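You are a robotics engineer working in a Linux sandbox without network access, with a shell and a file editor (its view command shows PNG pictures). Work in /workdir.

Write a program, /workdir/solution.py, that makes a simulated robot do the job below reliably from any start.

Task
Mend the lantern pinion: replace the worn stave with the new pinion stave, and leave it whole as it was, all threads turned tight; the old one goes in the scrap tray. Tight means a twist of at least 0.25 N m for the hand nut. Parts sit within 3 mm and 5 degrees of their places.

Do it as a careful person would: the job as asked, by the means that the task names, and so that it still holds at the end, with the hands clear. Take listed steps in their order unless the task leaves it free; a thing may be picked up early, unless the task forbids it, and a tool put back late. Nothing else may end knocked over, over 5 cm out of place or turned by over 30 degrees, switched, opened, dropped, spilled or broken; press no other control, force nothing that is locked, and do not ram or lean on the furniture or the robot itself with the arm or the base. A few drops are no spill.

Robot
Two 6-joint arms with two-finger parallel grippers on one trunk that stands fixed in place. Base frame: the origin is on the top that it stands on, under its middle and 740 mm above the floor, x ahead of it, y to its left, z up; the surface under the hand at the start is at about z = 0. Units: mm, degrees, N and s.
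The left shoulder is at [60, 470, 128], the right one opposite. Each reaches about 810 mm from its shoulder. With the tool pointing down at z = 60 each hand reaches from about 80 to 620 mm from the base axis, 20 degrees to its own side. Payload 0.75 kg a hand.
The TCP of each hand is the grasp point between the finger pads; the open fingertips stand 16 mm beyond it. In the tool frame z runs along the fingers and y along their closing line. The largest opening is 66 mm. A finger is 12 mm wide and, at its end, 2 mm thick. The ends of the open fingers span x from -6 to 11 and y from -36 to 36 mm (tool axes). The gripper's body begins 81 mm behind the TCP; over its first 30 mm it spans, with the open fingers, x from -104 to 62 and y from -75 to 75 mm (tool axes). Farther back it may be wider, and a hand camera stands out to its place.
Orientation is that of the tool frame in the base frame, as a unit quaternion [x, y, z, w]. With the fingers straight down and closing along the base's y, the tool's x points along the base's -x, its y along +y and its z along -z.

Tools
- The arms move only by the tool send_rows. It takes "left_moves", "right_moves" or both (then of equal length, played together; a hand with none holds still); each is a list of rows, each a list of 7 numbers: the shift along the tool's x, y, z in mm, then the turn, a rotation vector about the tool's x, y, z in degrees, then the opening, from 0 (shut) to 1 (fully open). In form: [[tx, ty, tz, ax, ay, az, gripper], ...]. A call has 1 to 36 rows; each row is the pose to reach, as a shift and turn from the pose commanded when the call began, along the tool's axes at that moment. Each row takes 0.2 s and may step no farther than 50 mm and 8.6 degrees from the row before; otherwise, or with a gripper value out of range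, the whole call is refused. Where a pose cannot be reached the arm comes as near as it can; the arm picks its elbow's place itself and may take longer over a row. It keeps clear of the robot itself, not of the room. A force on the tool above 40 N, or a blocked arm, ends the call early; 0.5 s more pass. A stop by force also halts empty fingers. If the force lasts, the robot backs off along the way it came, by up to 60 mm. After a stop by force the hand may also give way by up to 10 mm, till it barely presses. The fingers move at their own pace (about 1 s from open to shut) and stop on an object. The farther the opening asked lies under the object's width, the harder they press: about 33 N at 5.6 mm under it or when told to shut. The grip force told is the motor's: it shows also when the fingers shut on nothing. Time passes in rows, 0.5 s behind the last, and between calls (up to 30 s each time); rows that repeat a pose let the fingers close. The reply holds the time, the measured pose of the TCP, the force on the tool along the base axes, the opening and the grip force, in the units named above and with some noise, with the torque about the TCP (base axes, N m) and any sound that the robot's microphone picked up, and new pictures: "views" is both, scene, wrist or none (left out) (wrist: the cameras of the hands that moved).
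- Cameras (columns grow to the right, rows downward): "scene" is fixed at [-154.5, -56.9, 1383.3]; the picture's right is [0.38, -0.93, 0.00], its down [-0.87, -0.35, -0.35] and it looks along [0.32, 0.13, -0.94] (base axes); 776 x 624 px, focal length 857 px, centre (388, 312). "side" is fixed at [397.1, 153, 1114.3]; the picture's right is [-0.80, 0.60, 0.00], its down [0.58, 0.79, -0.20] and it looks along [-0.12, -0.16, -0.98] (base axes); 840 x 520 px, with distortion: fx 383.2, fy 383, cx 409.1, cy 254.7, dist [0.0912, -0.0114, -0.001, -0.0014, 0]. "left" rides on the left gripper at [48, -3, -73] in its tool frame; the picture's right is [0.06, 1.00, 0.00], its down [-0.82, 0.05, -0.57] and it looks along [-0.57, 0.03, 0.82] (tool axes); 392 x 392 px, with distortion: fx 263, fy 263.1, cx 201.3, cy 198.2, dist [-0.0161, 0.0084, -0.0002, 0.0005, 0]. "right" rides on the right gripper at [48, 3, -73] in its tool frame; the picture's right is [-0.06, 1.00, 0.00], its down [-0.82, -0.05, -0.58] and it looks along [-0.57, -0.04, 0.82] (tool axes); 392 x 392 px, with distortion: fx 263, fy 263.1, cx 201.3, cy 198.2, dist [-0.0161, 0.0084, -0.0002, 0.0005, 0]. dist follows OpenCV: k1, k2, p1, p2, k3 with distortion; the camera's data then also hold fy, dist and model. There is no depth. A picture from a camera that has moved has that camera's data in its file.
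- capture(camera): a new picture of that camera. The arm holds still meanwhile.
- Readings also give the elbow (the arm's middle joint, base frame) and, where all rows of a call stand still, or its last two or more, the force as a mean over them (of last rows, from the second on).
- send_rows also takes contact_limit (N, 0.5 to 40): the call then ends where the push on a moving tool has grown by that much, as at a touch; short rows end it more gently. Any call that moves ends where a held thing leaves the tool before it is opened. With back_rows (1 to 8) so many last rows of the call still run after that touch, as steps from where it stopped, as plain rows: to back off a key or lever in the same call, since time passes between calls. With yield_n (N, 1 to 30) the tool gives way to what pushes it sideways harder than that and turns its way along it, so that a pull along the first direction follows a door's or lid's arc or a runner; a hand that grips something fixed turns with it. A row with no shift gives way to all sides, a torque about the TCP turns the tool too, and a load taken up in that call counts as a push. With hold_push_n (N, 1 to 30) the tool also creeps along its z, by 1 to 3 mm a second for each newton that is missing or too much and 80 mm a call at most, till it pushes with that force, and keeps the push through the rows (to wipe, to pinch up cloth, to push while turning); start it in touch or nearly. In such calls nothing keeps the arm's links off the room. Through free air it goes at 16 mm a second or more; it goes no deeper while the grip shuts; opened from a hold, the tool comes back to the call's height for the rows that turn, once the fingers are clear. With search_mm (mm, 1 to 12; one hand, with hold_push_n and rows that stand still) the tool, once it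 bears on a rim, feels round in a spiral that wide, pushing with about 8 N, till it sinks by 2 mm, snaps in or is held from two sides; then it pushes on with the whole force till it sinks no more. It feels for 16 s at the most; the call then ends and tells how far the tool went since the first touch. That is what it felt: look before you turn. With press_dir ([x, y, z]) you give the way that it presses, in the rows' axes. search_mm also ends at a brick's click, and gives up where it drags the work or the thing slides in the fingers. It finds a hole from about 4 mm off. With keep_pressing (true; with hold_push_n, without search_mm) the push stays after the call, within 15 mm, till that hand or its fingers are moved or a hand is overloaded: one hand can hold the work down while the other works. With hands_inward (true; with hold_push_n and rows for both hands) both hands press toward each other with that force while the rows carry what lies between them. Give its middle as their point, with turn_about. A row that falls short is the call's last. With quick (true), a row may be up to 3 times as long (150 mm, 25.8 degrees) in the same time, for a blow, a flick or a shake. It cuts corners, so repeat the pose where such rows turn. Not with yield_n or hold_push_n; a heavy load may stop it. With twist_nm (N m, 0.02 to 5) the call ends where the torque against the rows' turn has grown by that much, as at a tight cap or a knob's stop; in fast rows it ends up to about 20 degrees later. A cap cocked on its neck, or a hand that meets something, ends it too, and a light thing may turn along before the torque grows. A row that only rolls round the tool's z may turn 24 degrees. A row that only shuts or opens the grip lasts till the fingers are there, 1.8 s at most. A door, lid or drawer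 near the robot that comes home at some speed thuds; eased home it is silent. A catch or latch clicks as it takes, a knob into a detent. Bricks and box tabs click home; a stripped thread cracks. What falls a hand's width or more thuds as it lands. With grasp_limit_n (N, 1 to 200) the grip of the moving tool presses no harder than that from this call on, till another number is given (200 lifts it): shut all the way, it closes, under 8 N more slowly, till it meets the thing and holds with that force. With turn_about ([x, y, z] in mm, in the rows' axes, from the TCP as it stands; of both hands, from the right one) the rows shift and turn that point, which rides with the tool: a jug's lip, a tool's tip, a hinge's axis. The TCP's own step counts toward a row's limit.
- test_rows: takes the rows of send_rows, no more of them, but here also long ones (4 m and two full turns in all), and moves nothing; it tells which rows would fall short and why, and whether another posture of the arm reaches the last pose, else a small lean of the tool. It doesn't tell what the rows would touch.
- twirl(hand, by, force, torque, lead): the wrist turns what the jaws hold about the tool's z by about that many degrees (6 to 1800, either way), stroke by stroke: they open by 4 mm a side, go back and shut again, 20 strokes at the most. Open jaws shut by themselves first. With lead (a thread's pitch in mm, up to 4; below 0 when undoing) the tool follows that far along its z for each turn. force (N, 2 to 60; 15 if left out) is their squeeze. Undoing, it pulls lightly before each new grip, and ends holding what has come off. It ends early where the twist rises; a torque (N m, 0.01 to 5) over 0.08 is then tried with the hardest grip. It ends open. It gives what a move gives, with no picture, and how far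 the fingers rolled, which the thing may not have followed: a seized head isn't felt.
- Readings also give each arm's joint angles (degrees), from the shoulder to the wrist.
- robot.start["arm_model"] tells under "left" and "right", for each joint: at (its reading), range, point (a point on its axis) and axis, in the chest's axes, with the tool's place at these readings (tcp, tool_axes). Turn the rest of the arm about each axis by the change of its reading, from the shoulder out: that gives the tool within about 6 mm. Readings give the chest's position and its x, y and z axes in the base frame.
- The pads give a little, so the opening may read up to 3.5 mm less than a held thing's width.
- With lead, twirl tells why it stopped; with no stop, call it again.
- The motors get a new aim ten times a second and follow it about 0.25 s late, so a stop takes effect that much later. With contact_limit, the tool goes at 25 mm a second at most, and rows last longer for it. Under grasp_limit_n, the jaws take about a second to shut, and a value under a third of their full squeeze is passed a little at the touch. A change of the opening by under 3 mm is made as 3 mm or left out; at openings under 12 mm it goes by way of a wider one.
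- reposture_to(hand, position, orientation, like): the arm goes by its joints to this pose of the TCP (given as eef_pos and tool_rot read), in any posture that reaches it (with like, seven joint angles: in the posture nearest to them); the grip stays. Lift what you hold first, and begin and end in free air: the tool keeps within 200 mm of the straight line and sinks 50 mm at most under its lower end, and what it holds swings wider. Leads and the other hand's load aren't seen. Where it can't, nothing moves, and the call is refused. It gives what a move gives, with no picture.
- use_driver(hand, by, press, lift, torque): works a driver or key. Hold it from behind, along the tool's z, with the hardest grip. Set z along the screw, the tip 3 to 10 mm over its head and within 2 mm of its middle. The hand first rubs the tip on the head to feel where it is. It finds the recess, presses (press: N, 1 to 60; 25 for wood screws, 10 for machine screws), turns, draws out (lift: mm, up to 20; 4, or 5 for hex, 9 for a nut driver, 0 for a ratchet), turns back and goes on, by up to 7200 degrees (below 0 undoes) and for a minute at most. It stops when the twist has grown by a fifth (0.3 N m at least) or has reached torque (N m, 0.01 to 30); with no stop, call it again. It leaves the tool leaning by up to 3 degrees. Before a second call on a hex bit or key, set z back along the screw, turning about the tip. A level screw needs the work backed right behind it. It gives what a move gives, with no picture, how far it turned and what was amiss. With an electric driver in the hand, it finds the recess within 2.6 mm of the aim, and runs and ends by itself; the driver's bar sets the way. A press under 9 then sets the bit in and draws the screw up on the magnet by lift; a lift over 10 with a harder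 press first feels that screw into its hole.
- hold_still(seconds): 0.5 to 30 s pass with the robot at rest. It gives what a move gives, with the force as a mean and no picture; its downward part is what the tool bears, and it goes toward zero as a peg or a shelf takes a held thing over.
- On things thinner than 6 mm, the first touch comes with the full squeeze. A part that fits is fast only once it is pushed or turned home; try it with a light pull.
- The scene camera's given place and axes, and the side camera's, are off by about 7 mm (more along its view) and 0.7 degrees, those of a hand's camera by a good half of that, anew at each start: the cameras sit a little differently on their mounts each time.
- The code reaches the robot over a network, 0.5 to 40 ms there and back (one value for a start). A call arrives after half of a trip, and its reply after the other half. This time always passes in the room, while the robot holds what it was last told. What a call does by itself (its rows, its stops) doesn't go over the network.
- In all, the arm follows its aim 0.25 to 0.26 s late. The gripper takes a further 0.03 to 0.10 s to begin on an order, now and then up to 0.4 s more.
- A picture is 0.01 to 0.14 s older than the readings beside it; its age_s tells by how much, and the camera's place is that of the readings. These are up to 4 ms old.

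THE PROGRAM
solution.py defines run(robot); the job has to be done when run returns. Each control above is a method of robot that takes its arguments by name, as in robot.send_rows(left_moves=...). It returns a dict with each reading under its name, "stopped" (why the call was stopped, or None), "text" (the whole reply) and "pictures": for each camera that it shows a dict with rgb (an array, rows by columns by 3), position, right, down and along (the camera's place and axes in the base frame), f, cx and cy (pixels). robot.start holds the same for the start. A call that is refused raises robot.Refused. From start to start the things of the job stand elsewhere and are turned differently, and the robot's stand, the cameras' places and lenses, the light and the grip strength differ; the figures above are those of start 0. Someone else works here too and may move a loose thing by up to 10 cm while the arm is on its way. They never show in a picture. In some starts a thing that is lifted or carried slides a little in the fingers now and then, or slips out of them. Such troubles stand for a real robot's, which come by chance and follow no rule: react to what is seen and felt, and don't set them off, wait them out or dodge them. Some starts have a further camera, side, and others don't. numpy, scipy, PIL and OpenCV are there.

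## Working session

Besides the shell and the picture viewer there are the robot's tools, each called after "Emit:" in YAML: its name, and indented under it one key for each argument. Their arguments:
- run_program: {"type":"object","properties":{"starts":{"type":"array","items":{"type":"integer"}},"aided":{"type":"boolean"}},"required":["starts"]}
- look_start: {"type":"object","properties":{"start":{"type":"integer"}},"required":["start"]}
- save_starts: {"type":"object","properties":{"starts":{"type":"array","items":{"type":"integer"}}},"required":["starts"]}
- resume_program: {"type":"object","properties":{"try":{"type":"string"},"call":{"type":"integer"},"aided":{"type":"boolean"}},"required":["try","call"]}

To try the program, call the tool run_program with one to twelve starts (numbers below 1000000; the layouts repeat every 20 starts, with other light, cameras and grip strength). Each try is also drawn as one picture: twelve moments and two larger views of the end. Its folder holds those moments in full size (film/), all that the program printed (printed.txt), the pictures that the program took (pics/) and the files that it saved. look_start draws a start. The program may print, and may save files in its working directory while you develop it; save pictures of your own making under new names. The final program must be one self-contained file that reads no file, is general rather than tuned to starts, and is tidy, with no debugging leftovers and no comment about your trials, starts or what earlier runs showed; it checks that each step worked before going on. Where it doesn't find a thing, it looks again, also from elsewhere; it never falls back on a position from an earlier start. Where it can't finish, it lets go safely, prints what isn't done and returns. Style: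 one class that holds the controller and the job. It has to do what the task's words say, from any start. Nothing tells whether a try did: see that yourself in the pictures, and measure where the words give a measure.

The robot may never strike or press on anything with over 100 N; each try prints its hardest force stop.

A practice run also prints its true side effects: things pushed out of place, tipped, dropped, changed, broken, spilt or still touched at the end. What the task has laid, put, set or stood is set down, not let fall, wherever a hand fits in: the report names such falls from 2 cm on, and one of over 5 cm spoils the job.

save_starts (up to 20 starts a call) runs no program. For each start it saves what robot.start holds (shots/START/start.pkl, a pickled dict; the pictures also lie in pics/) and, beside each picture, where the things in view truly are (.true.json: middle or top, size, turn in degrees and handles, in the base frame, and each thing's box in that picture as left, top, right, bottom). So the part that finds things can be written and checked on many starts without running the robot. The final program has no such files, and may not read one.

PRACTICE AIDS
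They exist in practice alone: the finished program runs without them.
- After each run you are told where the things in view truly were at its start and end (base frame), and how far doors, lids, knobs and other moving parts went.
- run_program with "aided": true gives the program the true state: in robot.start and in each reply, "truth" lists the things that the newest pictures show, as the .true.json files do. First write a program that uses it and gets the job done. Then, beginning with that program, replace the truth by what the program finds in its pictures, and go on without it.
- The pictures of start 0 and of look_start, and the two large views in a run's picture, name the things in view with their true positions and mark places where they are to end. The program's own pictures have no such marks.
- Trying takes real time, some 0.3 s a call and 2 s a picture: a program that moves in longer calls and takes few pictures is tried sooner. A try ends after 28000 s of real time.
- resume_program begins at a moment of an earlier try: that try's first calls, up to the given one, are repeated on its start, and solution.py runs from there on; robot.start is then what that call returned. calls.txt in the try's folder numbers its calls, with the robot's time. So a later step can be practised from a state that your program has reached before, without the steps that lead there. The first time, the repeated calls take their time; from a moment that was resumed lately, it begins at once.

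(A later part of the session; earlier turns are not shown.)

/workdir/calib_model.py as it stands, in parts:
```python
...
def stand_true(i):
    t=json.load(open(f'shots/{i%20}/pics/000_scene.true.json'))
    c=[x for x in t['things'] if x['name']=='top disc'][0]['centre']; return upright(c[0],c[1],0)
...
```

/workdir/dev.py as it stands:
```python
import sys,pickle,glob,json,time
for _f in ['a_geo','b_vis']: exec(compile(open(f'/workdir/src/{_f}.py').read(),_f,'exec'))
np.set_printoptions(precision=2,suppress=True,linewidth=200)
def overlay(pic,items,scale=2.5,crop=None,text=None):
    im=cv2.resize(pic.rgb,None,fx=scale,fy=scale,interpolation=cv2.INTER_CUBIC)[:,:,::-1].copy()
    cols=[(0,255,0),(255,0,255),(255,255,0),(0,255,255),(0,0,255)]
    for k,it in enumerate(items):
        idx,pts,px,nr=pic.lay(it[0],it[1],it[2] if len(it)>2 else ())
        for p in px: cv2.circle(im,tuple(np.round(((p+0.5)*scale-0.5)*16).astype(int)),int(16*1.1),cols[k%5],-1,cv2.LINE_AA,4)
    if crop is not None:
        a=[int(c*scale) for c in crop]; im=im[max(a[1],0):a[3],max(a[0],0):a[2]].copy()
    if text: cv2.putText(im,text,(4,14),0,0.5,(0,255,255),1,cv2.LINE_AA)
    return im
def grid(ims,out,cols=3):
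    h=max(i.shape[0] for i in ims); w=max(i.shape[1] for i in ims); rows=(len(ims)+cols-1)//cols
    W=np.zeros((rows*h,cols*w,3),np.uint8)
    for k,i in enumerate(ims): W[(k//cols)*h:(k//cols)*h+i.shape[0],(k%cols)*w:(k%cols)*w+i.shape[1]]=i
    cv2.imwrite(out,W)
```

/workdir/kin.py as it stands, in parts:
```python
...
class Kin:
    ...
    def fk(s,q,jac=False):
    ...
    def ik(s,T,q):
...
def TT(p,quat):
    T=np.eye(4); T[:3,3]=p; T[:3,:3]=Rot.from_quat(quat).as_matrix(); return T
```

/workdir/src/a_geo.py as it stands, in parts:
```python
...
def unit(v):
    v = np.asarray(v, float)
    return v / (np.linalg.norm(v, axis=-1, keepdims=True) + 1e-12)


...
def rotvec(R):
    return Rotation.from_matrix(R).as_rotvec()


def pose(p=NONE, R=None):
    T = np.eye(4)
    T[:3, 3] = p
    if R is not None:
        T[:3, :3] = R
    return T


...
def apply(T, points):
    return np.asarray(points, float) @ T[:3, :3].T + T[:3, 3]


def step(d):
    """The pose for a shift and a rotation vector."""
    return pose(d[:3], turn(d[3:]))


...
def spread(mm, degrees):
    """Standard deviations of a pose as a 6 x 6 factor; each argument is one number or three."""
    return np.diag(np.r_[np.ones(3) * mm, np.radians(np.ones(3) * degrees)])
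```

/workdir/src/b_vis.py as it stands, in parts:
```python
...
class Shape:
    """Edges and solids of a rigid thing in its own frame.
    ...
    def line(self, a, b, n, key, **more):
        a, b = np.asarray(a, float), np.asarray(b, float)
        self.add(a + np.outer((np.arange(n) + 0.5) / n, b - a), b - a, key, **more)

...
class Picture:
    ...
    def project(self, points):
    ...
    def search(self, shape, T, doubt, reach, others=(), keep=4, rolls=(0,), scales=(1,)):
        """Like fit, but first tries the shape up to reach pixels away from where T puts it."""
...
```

```bash
cd /workdir; cat > err1.py <<'EOF'
from calib_model import *
from kin import Kin,TT
P,V=pickle.load(open('bundle.pkl','rb'))
data={}
for i in (0,1,19,22):
    S,L=pickle.load(open(f'runs/004_start{i}/log.pkl','rb'))
    for T,(h,*ik) in V:
        if h=='scene' or ik[0]!=i: continue
        r=L[ik[1]][3]; pic=Picture(r['pictures'][h])
        true=stand_true(i)@inv(T); tool=TT(r[h+'_eef_pos'],r[h+'_tool_rot'])
        data.setdefault((h,i),[]).append((true,pic.told,tool,np.radians(np.array(r[h+'_joint angles'])[[0,1,3,4,5,6]]),r[h+'_contact_force'],r[h+'_moment'],Kin(S,h)))
pickle.dump(data,open('err.pkl','wb'))
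for key in [('right',0),('left',19)]:
    print(key, inv(data[key][0][2])@data[key][0][1])
    for true,told,tool,q,F,M,K in data[key]:
        X=inv(tool)@told; tt=true@inv(X)
        qt=K.ik(tt,q); qm=K.ik(tool,q)
        print(np.degrees(q).round(0),'dp',tt[:3,3]-tool[:3,3],'dr',np.degrees(rotvec(tt[:3,:3]@tool[:3,:3].T)),'dq',np.degrees(qt-qm),np.round(F))
EOF
python3 err1.py
```

```text
('right', 0) [[ -0.06  -0.82  -0.57  47.36]
 [  1.    -0.05  -0.04   3.79]
 [  0.    -0.58   0.82 -73.7 ]
 [  0.     0.     0.     1.  ]]
[ 62.  -4.  85.   0. 100.   0.] dp [ 0.63 -0.13  1.55] dr [ 0.13 -0.35 -0.38] dq [ 0.05 -0.1  -0.19 -0.26  0.01  0.39] [ -5. -12.  -9.]
[ 62.   6.  72.   0. 102.   0.] dp [0.37 0.08 2.01] dr [ 0.13 -0.37 -0.44] dq [ 0.1  -0.07 -0.29 -0.27  0.08  0.48] [ -8. -14. -11.]
[ 62.  17.  56.   0. 106.  -0.] dp [0.09 0.28 2.17] dr [ 0.12 -0.28 -0.51] dq [ 0.09  0.03 -0.47 -0.2   0.2   0.55] [ -9. -18. -13.]
[ 62.  17.  62.   0. 101.   0.] dp [0.41 0.6  1.99] dr [ 0.15 -0.3  -0.43] dq [ 0.08  0.04 -0.45 -0.19  0.14  0.47] [ 8. 13.  9.]
[ 62.  24.  50.   0. 105.  -0.] dp [0.35 0.65 2.07] dr [ 0.09 -0.26 -0.5 ] dq [ 0.08  0.18 -0.71 -0.2   0.32  0.52] [-12. -22. -14.]
[ 62.  30.  40.   0. 109.  -0.] dp [0.02 0.73 2.19] dr [ 0.12 -0.18 -0.58] dq [ 0.08  0.29 -0.95 -0.12  0.46  0.63] [-12. -24. -15.]
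[ 62.  26.  50.   0. 105.   0.] dp [0.17 0.92 2.32] dr [ 0.1  -0.25 -0.5 ] dq [ 0.1   0.22 -0.82 -0.17  0.39  0.56] [14. 23. 12.]
[ 62.  18.  62.   0. 101.   0.] dp [0.3  0.49 2.45] dr [ 0.11 -0.31 -0.42] dq [ 0.09  0.04 -0.54 -0.21  0.25  0.47] [11. 21. 10.]
[ 66.  19.  58.  -0. 102.   4.] dp [-0.21  0.61  2.22] dr [ 0.15 -0.37 -0.45] dq [ 0.18 -0.01 -0.41 -0.29  0.13  0.57] [ -8. -19. -13.]
[ 62.  19.  58.  -0. 102.   0.] dp [0.2  0.56 2.38] dr [ 0.11 -0.28 -0.45] dq [ 0.1   0.08 -0.59 -0.21  0.28  0.5 ] [4. 9. 8.]
[ 58.  19.  58.   0. 102.  -4.] dp [0.27 0.36 2.07] dr [ 0.05 -0.31 -0.44] dq [ 0.1   0.05 -0.48 -0.25  0.23  0.49] [-6. -8. -5.]
[ 62.  19.  58.  -0. 102.   0.] dp [0.27 0.49 2.22] dr [ 0.09 -0.3  -0.45] dq [ 0.1   0.08 -0.55 -0.23  0.26  0.5 ] [4. 8. 7.]
[ 60.  24.  51.  -0. 105. -47.] dp [-0.32 -0.59  2.38] dr [-0.21 -0.12 -0.52] dq [ 0.09  0.12 -0.67 -0.22  0.67  0.54] [-11. -19. -11.]
[ 57.  27.  45.  -0. 107. -95.] dp [ 0.05 -1.9   2.22] dr [-0.43 -0.18 -0.52] dq [ 0.03  0.02 -0.47 -0.41  0.72  0.42] [-15. -21. -14.]
[ 59.  26.  50.   0. 105. -48.] dp [-0.35 -0.3   2.32] dr [-0.21 -0.14 -0.52] dq [ 0.11  0.15 -0.71 -0.22  0.66  0.57] [15. 23. 12.]
[ 64.  26.  50.  -0. 105.  47.] dp [1.1  1.36 2.29] dr [ 0.24 -0.58 -0.52] dq [ 0.12  0.19 -0.77 -0.42  0.11  0.54] [ 3.  5. -2.]
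[ 66.  28.  45.  -0. 108.  94.] dp [1.92 0.6  2.18] dr [ 0.2  -0.87 -0.58] dq [ 0.12  0.06 -0.53 -0.76 -0.05  0.47] [-10. -24. -14.]
[ 64.  26.  50.  -0. 105.  48.] dp [1.23 1.33 2.24] dr [ 0.23 -0.62 -0.54] dq [ 0.12  0.19 -0.76 -0.46  0.1   0.55] [11. 24. 10.]
[62. 13. 70. -0. 88.  0.] dp [0.05 0.17 2.23] dr [ 0.14 -0.26 -0.32] dq [ 0.1  -0.09 -0.28 -0.22  0.12  0.4 ] [ 9. 18.  8.]
[ 57.  18.  60.  10. 102.  -2.] dp [0.47 0.16 1.79] dr [-0.04 -0.27 -0.4 ] dq [ 0.07  0.04 -0.44 -0.24  0.21  0.46] [-12. -17. -12.]
[ 66.  19.  59. -10. 102.   2.] dp [-0.41  0.8   2.3 ] dr [ 0.25 -0.38 -0.42] dq [ 0.2  -0.   -0.41 -0.26  0.13  0.55] [-4. -9. -4.]
[62. -1. 90. -1. 72.  1.] dp [-0.19 -0.1   2.13] dr [ 0.18 -0.21 -0.19] dq [ 0.11 -0.19 -0.12 -0.2   0.06  0.31] [ 6. 16.  7.]
[ 62. -12. 111.  -1.  62.   1.] dp [-0.19  0.11  1.82] dr [ 0.23 -0.25 -0.09] dq [ 0.14 -0.24 -0.05 -0.21 -0.03  0.28] [ 5. 13.  5.]
[ 62. -16. 126.  -0.  45.   0.] dp [-0.66  0.85  1.01] dr [ 0.26 -0.19  0.08] dq [ 0.23 -0.15  0.03 -0.15 -0.2   0.22] [ 5. 13.  2.]
[ 62.   2. 112.  -0.  65.   0.] dp [0.08 1.2  0.76] dr [ 0.28 -0.43  0.02] dq [ 0.22 -0.14  0.02 -0.27 -0.33  0.31] [ -7. -12.  -5.]
[62. -5. 99. -0. 88. -0.] dp [0.96 0.45 1.32] dr [ 0.14 -0.4  -0.2 ] dq [ 0.06 -0.06 -0.19 -0.28 -0.06  0.28] [  0.   2. -10.]
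('left', 19) [[  0.06  -0.82  -0.57  47.84]
 [  1.     0.05   0.03  -2.3 ]
 [ -0.    -0.58   0.82 -73.55]
 [  0.     0.     0.     1.  ]]
[ 64.  -4.  84.  -0. 100.   0.] dp [-1.27 -3.05 -5.9 ] dr [-1.78 -2.14  2.82] dq [ 1.16 -1.43  2.79 -1.24 -3.84  3.84] [-5. 12. -7.]
[ 64.   6.  72.  -0. 102.   0.] dp [-1.83 -3.59 -5.47] dr [-1.78 -2.1   2.87] dq [ 1.11 -1.52  3.1  -1.24 -4.04  3.79] [ -8.  15. -12.]
[ 64.  18.  56.  -0. 107.   0.] dp [-2.21 -3.84 -4.79] dr [-1.75 -2.07  2.99] dq [ 1.02 -1.86  3.79 -1.22 -4.36  3.73] [-10.  18. -13.]
[ 64.  18.  61.  -0. 102.   0.] dp [-2.13 -3.98 -4.74] dr [-1.73 -2.15  2.87] dq [ 1.03 -1.59  3.32 -1.23 -4.17  3.73] [  7. -14.   9.]
[ 64.  24.  50.  -0. 105.   0.] dp [-2.43 -4.23 -4.62] dr [-1.78 -2.08  2.94] dq [ 1.   -1.97  4.1  -1.21 -4.6   3.7 ] [-11.  20. -14.]
[ 64.  31.  38.  -0. 110.   0.] dp [-2.42 -4.31 -4.38] dr [-1.77 -2.03  3.1 ] dq [ 0.94 -2.58  5.35 -1.18 -5.2   3.72] [-13.  25. -15.]
[ 64.  27.  48.  -0. 106.   0.] dp [-2.44 -4.14 -4.68] dr [-1.72 -2.18  2.94] dq [ 0.97 -2.02  4.22 -1.19 -4.65  3.7 ] [ 12. -26.  11.]
[ 64.  19.  61.  -0. 101.   0.] dp [-2.04 -3.9  -4.61] dr [-1.7  -2.24  2.84] dq [ 1.01 -1.58  3.28 -1.25 -4.15  3.72] [ 11. -22.  11.]
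[ 60.  19.  58.  -0. 102.  -4.] dp [-1.54 -3.55 -4.89] dr [-1.6  -2.17  2.89] dq [ 0.93 -1.75  3.65 -1.2  -4.33  3.63] [-10.  18. -12.]
[ 63.  19.  59.  -0. 102.  -0.] dp [-1.9  -3.88 -4.74] dr [-1.74 -2.1   2.9 ] dq [ 0.98 -1.68  3.51 -1.23 -4.28  3.69] [-3.  6. -2.]
[ 67.  19.  58.  -0. 102.   4.] dp [-2.79 -4.34 -4.8 ] dr [-1.92 -2.02  2.89] dq [ 1.09 -1.67  3.52 -1.24 -4.35  3.79] [ -7.  21. -12.]
[ 64.  20.  58.  -0. 103.   0.] dp [-2.29 -3.85 -4.77] dr [-1.78 -2.08  2.91] dq [ 1.   -1.76  3.65 -1.21 -4.35  3.73] [ -9.  19. -12.]
[ 66.  25.  50.  -0. 106.  47.] dp [-5.03 -4.31 -4.88] dr [-1.95 -1.87  3.  ] dq [ 1.21 -2.23  4.58 -1.04 -4.83  4.02] [ -9.  22. -14.]
[ 68.  28.  44.  -0. 108.  95.] dp [-7.47 -6.13 -4.53] dr [-2.25 -1.72  3.  ] dq [ 1.47 -2.45  5.02 -0.93 -5.25  4.26] [ 4. -8.  8.]
[ 66.  27.  49.  -0. 106.  48.] dp [-5.28 -4.28 -4.9 ] dr [-1.97 -1.97  2.95] dq [ 1.22 -2.3   4.7  -1.03 -4.94  4.  ] [  8. -20.   7.]
[ 61.  26.  50.  -0. 105. -47.] dp [-0.39 -5.43 -4.66] dr [-1.68 -2.41  2.91] dq [ 0.9  -1.56  3.45 -1.33 -4.48  3.57] [ 10. -22.  10.]
[ 59.  28.  44.   0. 108. -94.] dp [ 0.12 -7.92 -4.22] dr [-1.86 -2.41  3.05] dq [ 0.98 -1.35  3.14 -1.26 -4.59  3.7 ] [-10.  14. -10.]
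[ 61.  27.  49.  -0. 106. -48.] dp [-0.21 -5.67 -4.49] dr [-1.69 -2.42  2.92] dq [ 0.89 -1.5   3.34 -1.31 -4.43  3.58] [ 14. -23.  13.]
[63. 13. 70.  0. 88. -0.] dp [-1.96 -4.42 -3.58] dr [-1.95 -1.69  2.76] dq [ 1.04 -1.26  2.76 -1.31 -3.95  3.76] [  6. -11.   2.]
[ 68.  19.  59. -10. 102.   2.] dp [-1.61 -3.93 -3.68] dr [-2.33 -2.24  2.42] dq [ 0.94 -1.57  3.27 -1.17 -4.03  3.96] [ -7.  20. -13.]
[ 59.  19.  59.  10. 102.  -2.] dp [-2.86 -3.91 -5.82] dr [-1.11 -1.91  3.26] dq [ 1.07 -1.82  3.79 -1.3  -4.48  3.42] [-5.  7. -2.]
[63.  4. 84.  0. 73. -0.] dp [-1.89 -4.91 -2.78] dr [-2.18 -1.27  2.5 ] dq [ 1.12 -0.91  2.26 -1.51 -3.82  3.89] [  9. -17.   7.]
[ 63.  -6. 106.   0.  61.  -0.] dp [-1.96 -4.77 -3.46] dr [-2.2  -1.24  2.23] dq [ 1.27 -0.66  1.98 -1.6  -3.8   4.09] [  6. -14.   4.]
[ 63. -11. 122.   0.  45.  -0.] dp [-2.36 -5.91 -3.17] dr [-2.4  -0.89  1.95] dq [ 1.39 -0.16  1.6  -1.82 -3.93  4.5 ] [  7. -13.   1.]
[ 64.   7. 106.   0.  66.  -0.] dp [-2.66 -4.36 -6.15] dr [-1.89 -2.1   2.24] dq [ 1.29 -0.59  2.14 -1.32 -4.13  4.11] [-8. 13. -3.]
[63. -0. 93.  0. 88. -0.] dp [-1.36 -3.2  -6.03] dr [-1.72 -2.26  2.55] dq [ 1.13 -1.14  2.51 -1.27 -3.87  3.82] [-1. -1. -9.]
```

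```bash
cd /workdir; cat > err2.py <<'EOF'
from dev import *
from kin import Kin,TT
from scipy.optimize import least_squares
data=pickle.load(open('err.pkl','rb'))
for key,D in data.items():
    K=D[0][-1]
    Xs=[inv(d[2])@d[1] for d in D]; X=pose(np.mean([x[:3,3] for x in Xs],0),Rotation.from_matrix([x[:3,:3] for x in Xs]).mean().as_matrix())
    Q=[K.ik(d[1]@inv(X),d[3]) for d in D]
    G=[]
    for q in Q:
        T,J=K.fk(q,True); 
        c=T[:3,3]-120*T[:3,2]; Jc=J[:3]+np.cross(J[3:].T,c-T[:3,3]).T
        G.append(-Jc[2]/400)
    for mode in (0,1):
        def res(x,raw=False):
            R=[]
            for d,q,g in zip(D,Q,G):
                C=K.fk(q+np.radians(x[:6]+mode*x[12:18]*g))@step(np.r_[x[6:9],np.radians(x[9:12])])@X
                e=gap(C@inv(X),d[0]@inv(X)); R.append(np.r_[e[:3],np.degrees(e[3:])])
            R=np.array(R)
            if raw: return R
            return np.r_[(R/[.25,.25,.25,.06,.06,.06]).ravel(),x/np.r_[[3]*6,[4]*3,[.4]*3,[1]*6]]
        s=least_squares(res,np.zeros(18))
        print(key,'off',s.x[:6],'cam',s.x[6:12],'sag',s.x[12:][[1,2,3,4]] if mode else '','rms',res(s.x,True).std(0))
    print('      X',X[:3,3],X[:3,:3].round(4).tolist())
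EOF
python3 err2.py
```

```text
('right', 0) off [ 0.1  -0.09  0.01 -0.62 -0.06  0.42] cam [-0.5   1.42 -1.37 -0.39 -0.12  0.01] sag  rms [0.19 0.26 0.38 0.04 0.06 0.04]
('right', 0) off [ 0.1   0.09 -0.17 -0.62 -0.05  0.42] cam [-0.44  1.42 -1.5  -0.39 -0.14  0.01] sag [-0.14  0.22  0.5  -0.6 ] rms [0.2  0.25 0.31 0.04 0.07 0.04]
      X [ 47.62   3.82 -73.35] [[-0.06, -0.8166, -0.574], [0.9982, -0.0486, -0.0352], [0.0008, -0.5751, 0.8181]]
('left', 0) off [-1.45 -0.25  0.22  2.2   1.13 -2.25] cam [-4.06 -0.11  7.04 -0.09  0.73  0.04] sag  rms [0.21 0.41 0.5  0.11 0.06 0.03]
('left', 0) off [-1.45  0.22 -0.28  2.2   1.16 -2.25] cam [-3.96 -0.12  6.88 -0.09  0.7   0.04] sag [-0.38  0.61 -0.13 -1.13] rms [0.24 0.4  0.31 0.11 0.07 0.03]
      X [ 47.53  -2.36 -73.7 ] [[0.0591, -0.8165, -0.5743], [0.9983, 0.0478, 0.0348], [-0.001, -0.5754, 0.8179]]
('right', 1) off [-1.86 -0.21 -0.48  3.67  1.56 -2.77] cam [ 5.53 -3.89  0.91 -0.31 -0.07 -0.05] sag  rms [0.26 0.56 0.39 0.13 0.1  0.1 ]
('right', 1) off [-1.86 -0.1  -1.01  3.66  1.56 -2.77] cam [ 5.57 -3.88  0.75 -0.31 -0.08 -0.05] sag [-0.08  0.72  0.62 -1.37] rms [0.24 0.55 0.35 0.13 0.1  0.1 ]
      X [ 48.4    2.31 -73.33] [[-0.0605, -0.8175, -0.5728], [0.9982, -0.0494, -0.035], [0.0003, -0.5739, 0.819]]
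('left', 1) off [ 1.35  1.34 -1.06 -4.97  1.22 -4.59] cam [ 1.51 -0.55 -9.3   0.17  0.13  0.08] sag  rms [0.29 0.33 1.04 0.05 0.04 0.05]
('left', 1) off [ 1.35  2.41 -2.69 -4.97  1.31 -4.59] cam [ 1.72 -0.53 -9.56  0.16  0.06  0.08] sag [-0.85  2.05 -0.81 -2.66] rms [0.39 0.32 0.46 0.06 0.09 0.06]
      X [ 48.11  -3.02 -73.59] [[0.0591, -0.8161, -0.5749], [0.9982, 0.0491, 0.033], [0.0013, -0.5758, 0.8176]]
('right', 19) off [-0.41 -1.62  1.31  3.2  -2.6   3.89] cam [ 3.37  0.6   2.35 -0.43  0.06  0.07] sag  rms [0.37 0.71 0.88 0.08 0.05 0.05]
('right', 19) off [-0.41 -2.51  2.66  3.21 -2.63  3.89] cam [ 3.15  0.59  2.99 -0.41  0.14  0.07] sag [ 0.7  -1.76  2.48  3.38] rms [0.49 0.64 0.31 0.09 0.06 0.05]
      X [ 48.12   3.8  -73.34] [[-0.0615, -0.8166, -0.5739], [0.9981, -0.0505, -0.035], [-0.0004, -0.575, 0.8182]]
('left', 19) off [ 1.21 -0.96  0.91 -1.14 -2.57  3.81] cam [ 2.37  1.7   7.71 -0.13  0.15 -0.07] sag  rms [0.23 0.7  0.44 0.09 0.05 0.04]
('left', 19) off [ 1.21 -1.36  1.42 -1.14 -2.57  3.81] cam [ 2.25  1.69  8.11 -0.13  0.19 -0.07] sag [ 0.31 -0.66  1.53  1.75] rms [0.28 0.69 0.22 0.09 0.05 0.04]
      X [ 47.8   -2.38 -73.69] [[0.0584, -0.817, -0.5737], [0.9983, 0.0478, 0.0336], [0.0, -0.5747, 0.8184]]
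('right', 22) off [-1.38 -0.17 -0.09  2.35  0.96 -2.1 ] cam [-1.84 -0.28 -0.12  0.04  0.33 -0.04] sag  rms [0.27 0.5  0.54 0.09 0.09 0.06]
('right', 22) off [-1.37  0.19 -0.67  2.34  0.97 -2.1 ] cam [-1.71 -0.27 -0.46  0.04  0.29 -0.04] sag [-0.28  0.76 -0.04 -1.86] rms [0.29 0.48 0.36 0.09 0.1  0.06]
      X [ 48.5    3.01 -73.3 ] [[-0.0606, -0.8163, -0.5745], [0.9982, -0.0495, -0.0349], [0.0, -0.5756, 0.8178]]
('left', 22) off [-0.47 -0.46  0.25  1.63 -0.48 -1.39] cam [ 0.81 -2.18 -0.13 -0.2  -0.61  0.02] sag  rms [0.24 0.32 0.23 0.03 0.04 0.04]
('left', 22) off [-0.47 -0.41  0.19  1.62 -0.45 -1.39] cam [ 0.82 -2.18 -0.02 -0.2  -0.61  0.02] sag [-0.03  0.03  0.72  0.44] rms [0.22 0.31 0.23 0.03 0.05 0.04]
      X [ 48.13  -2.72 -73.65] [[0.0587, -0.8171, -0.5735], [0.9983, 0.0478, 0.0341], [-0.0005, -0.5745, 0.8185]]
```

```bash
cd /workdir; cat > fing1.py <<'EOF'
from dev import *
ims=[]
S,L=pickle.load(open(f'runs/004_start22/log.pkl','rb'))
for h in ('left',):
    rs=[r for (hh,p,q,r) in L if hh==h][-5:]
    for r in rs:
        print(r[h+'_grip_width'])
        im=r['pictures'][h]['rgb'].astype(float)/255
        im=(np.clip(im*1.0,0,1)**0.5*255).astype(np.uint8)
        im=cv2.resize(im,None,fx=2.5,fy=2.5,interpolation=cv2.INTER_CUBIC)[250:,:,::-1]
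        ims.append(im)
grid([ims[0],ims[1],ims[3],ims[4]],'view/m.png',2)
EOF
python3 fing1.py
```

```text
66.1
49.9
33.1
17.1
0.0
```

View /workdir/view/m.png

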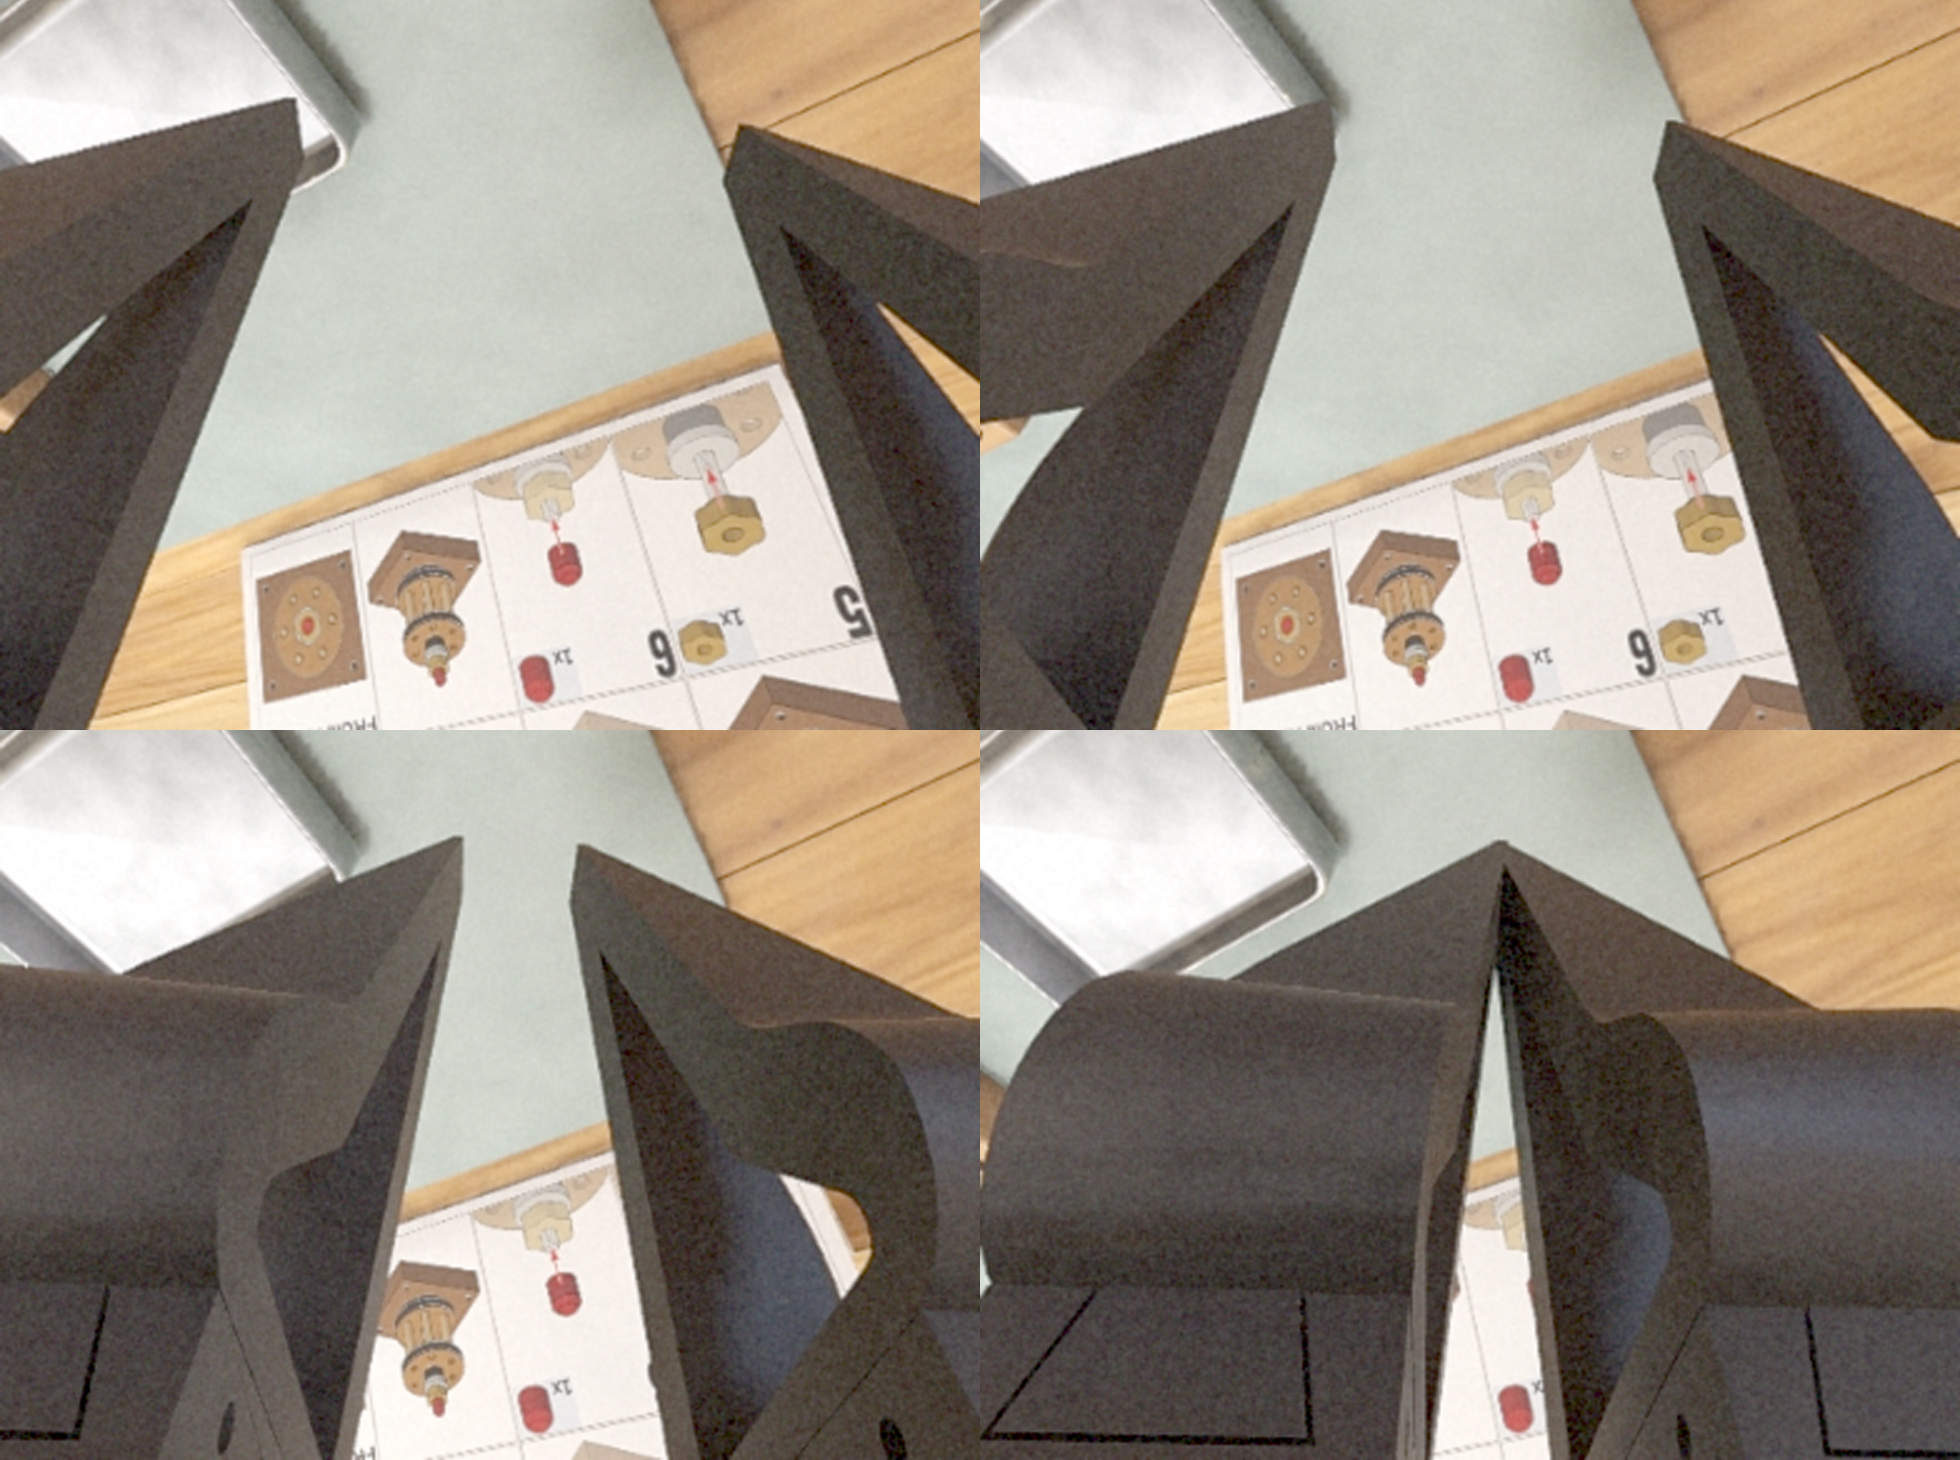

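```bash
cd /workdir; cat > fing2.py <<'EOF'
from dev import *
from kin import TT
from scipy.optimize import least_squares
def finger(p,w):
    s=Shape()
    for sg in (1,-1):
        m=np.array([1,sg,1.]); o=np.array([0,w/2,0])
        segs=[([-6,p['y0'],16],[6,p['y0'],16],8,1,0.15,0.9),([p['xf'],p['yf'],-30],[p['xg'],p['y0'],16],24,2,0,0.97),([p['xn'],p['y0']+p['yn'],16],[p['xo'],p['yo'],-20],20,3,0.04,1)]
        for a,b,n,tag,t0,t1 in segs:
            a=(np.array(a)+o)*m; b=(np.array(b)+o)*m; a,b=a+t0*(b-a),a+t1*(b-a)
            if sg<0: a,b=b,a
            s.line(a,b,n,DARK,tag=tag)
    return s
def mount(h):
    sg=1 if h=='left' else -1
    return pose([48,-3*sg,-73],Rotation.from_matrix([[0.0597*sg,-0.8166,-0.574],[0.9982,0.0488*sg,0.0345*sg],[0,-0.5752,0.8181]]).as_matrix())
if __name__=='__main__':
    S,L=pickle.load(open(f'runs/004_start22/log.pkl','rb'))
    rs=[r for (hh,p,q,r) in L if hh=='left'][-5:]; pic=Picture(rs[0]['pictures']['left'])
    def res(x):
        T=inv(mount('left')@pose(x[:3])); y0,xf,yf,xo,yo=x[3:]; R=[]
        pr=lambda p:pic.project(apply(T,p))
        def ld(a,b,q):
            a,b=pr(a),pr(b); d=unit(b-a); return (q[0]-a[0])*d[1]-(q[1]-a[1])*d[0]
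        for w,sg,near,far,fe,oe in [(66.1,-1,(117.2,139.2),(120.8,162),(34.8,392),(0,168)),(66.1,1,(296.8,149.6),(290,172),(364.8,392),(392,181)),(17.1,-1,(184.4,142.8),(184.8,166),(140,392),(50,197)),(17.1,1,(232,146),(228.4,168.8),(266.8,392),(379,215))]:
            R+=list(pr([6,sg*(w/2+y0),16])+.5-near)+list(pr([-6,sg*(w/2+y0),16])+.5-far)+[ld([-6,sg*(w/2+y0),16],[xf,sg*(w/2+yf),-30],fe),ld([6,sg*(w/2+y0+1),16],[xo,sg*(w/2+yo),-20],oe)]
        return np.array(R)
    s=least_squares(res,[0,0,0,0,-20,1,15,15]); print(s.x,res(s.x))
    P=dict(zip(['y0','xf','yf','xo','yo'],s.x[3:])); P.update(xg=-6,xn=6,yn=1)
    groups=[]
    for i in (0,1,19,22):
        S,L=pickle.load(open(f'runs/004_start{i}/log.pkl','rb'))
        for h in ('right','left'):
            rs=[r for (hh,p,q,r) in L if hh==h]; rs=rs[:3]+rs[-5:-1]
            pics=[(Picture(r['pictures'][h]),r[h+'_grip_width']) for r in rs]
            T=inv(mount(h)); D=spread(5,0.4)
            f=pics[0][0].search(finger(P,pics[0][1]),T,D,30,scales=(0.88,0.94,1,1.06,1.12)); print(i,h,f.good,f.seen)
            groups.append([pics,f.T,(i,h)])
    names=list(P)
    for it in range(8):
        H=np.eye(len(names))/9; g=np.zeros(len(names)); rr=[]
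        for G in groups:
            T=G[1]; JP=[];JX=[];W=[];R=[]
            for pic,w in G[0]:
                s=finger(P,w); f=pic.fit(s,T,spread(1e-3,1e-3),reaches=(4 if it<3 else 2,)); idx,pts,px,nr,pl,wt,miss=pic.last
                JP.append(np.stack([np.sum((pic.project(apply(T,finger({**P,n:P[n]+1e-3},w).edges[idx,:3]))-px)*nr,1)*1e3 for n in names],1))
                JX.append(np.stack([np.sum((pic.project(apply(T@step(e*1e-5),pts))-px)*nr,1)*1e5 for e in np.eye(6)],1)); W.append(wt); R.append(pl)
            Jp,Jx,w,r=np.vstack(JP),np.vstack(JX),np.concatenate(W),np.concatenate(R); rr.append(r[(w>0)&(abs(r)<1.5)])
            Pi=np.diag(np.r_[0,0,0,[1/np.radians(.4)**2]*3]); e0=gap(inv(mount(G[2][1])),T)
            A=Jx.T@(Jx*w[:,None])+Pi; B=Jx.T@(Jp*w[:,None]); Ai=np.linalg.inv(A); gx=Jx.T@(w*r)-Pi@e0
            H+=Jp.T@(Jp*w[:,None])-B.T@Ai@B; g+=Jp.T@(w*r)-B.T@Ai@gx; G.append((Ai,B,gx))
        d=np.linalg.solve(H,g)
        for n,dd in zip(names,d): P[n]+=dd
        for G in groups:
            Ai,B,gx=G.pop(); G[1]=G[1]@step(Ai@(gx-B@d))
    print({n:round(float(P[n]),2) for n in names},np.concatenate(rr).std(),np.sqrt(np.diag(np.linalg.inv(H))))
    for G in groups:
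        e=gap(np.eye(4),inv(G[1])@inv(mount(G[2][1]))); print(G[2],e[:3],np.degrees(e[3:]))
    grid([overlay(pic,[(finger(P,w),G[1])],2,(0,100,392,392)) for G in groups[2:4] for pic,w in G[0][3::3]],'view/m.png',2)
EOF
python3 fing2.py
```

```text
[ -2.3    4.63  -2.89   0.89 -20.67   4.67  12.21  16.84] [ 1.46 -2.21  1.42  3.31  0.95 -0.81 -0.29 -2.61 -1.26  2.07  0.6   0.16 -0.65 -2.23 -1.7   2.48  0.04 -0.58  1.3  -2.65  1.09  2.12  0.48 -1.17]
0 right 13 99
0 left 17 95
1 right 14 95
1 left 29 101
19 right 12 94
19 left 17 100
22 right 11 94
22 left 28 96
{'y0': 0.17, 'xf': -23.61, 'yf': 6.24, 'xo': 12.37, 'yo': 19.17, 'xg': -4.49, 'xn': 7.27, 'yn': 1.82} 0.7909364314863735 [0.17 1.58 0.26 1.55 1.08 1.53 1.55 1.17]
(0, 'right') [-6.77  8.65 -2.97] [ 0.09  0.08 -0.02]
(0, 'left') [-6.14 -8.98  6.65] [ 0.17  0.03 -0.24]
(1, 'right') [-11.95   6.72   2.72] [ 0.12  0.04 -0.21]
(1, 'left') [  2.36 -11.74 -11.86] [-0.1   0.18  0.25]
(19, 'right') [-12.25   8.65   5.84] [ 0.1  -0.26 -0.33]
(19, 'left') [-5.45 -6.75 -4.56] [-0.05 -0.06  0.24]
(22, 'right') [-9.23  8.37  4.33] [-0.09  0.04  0.14]
(22, 'left') [-3.48 -7.24  3.91] [ 0.18 -0.05 -0.18]
```

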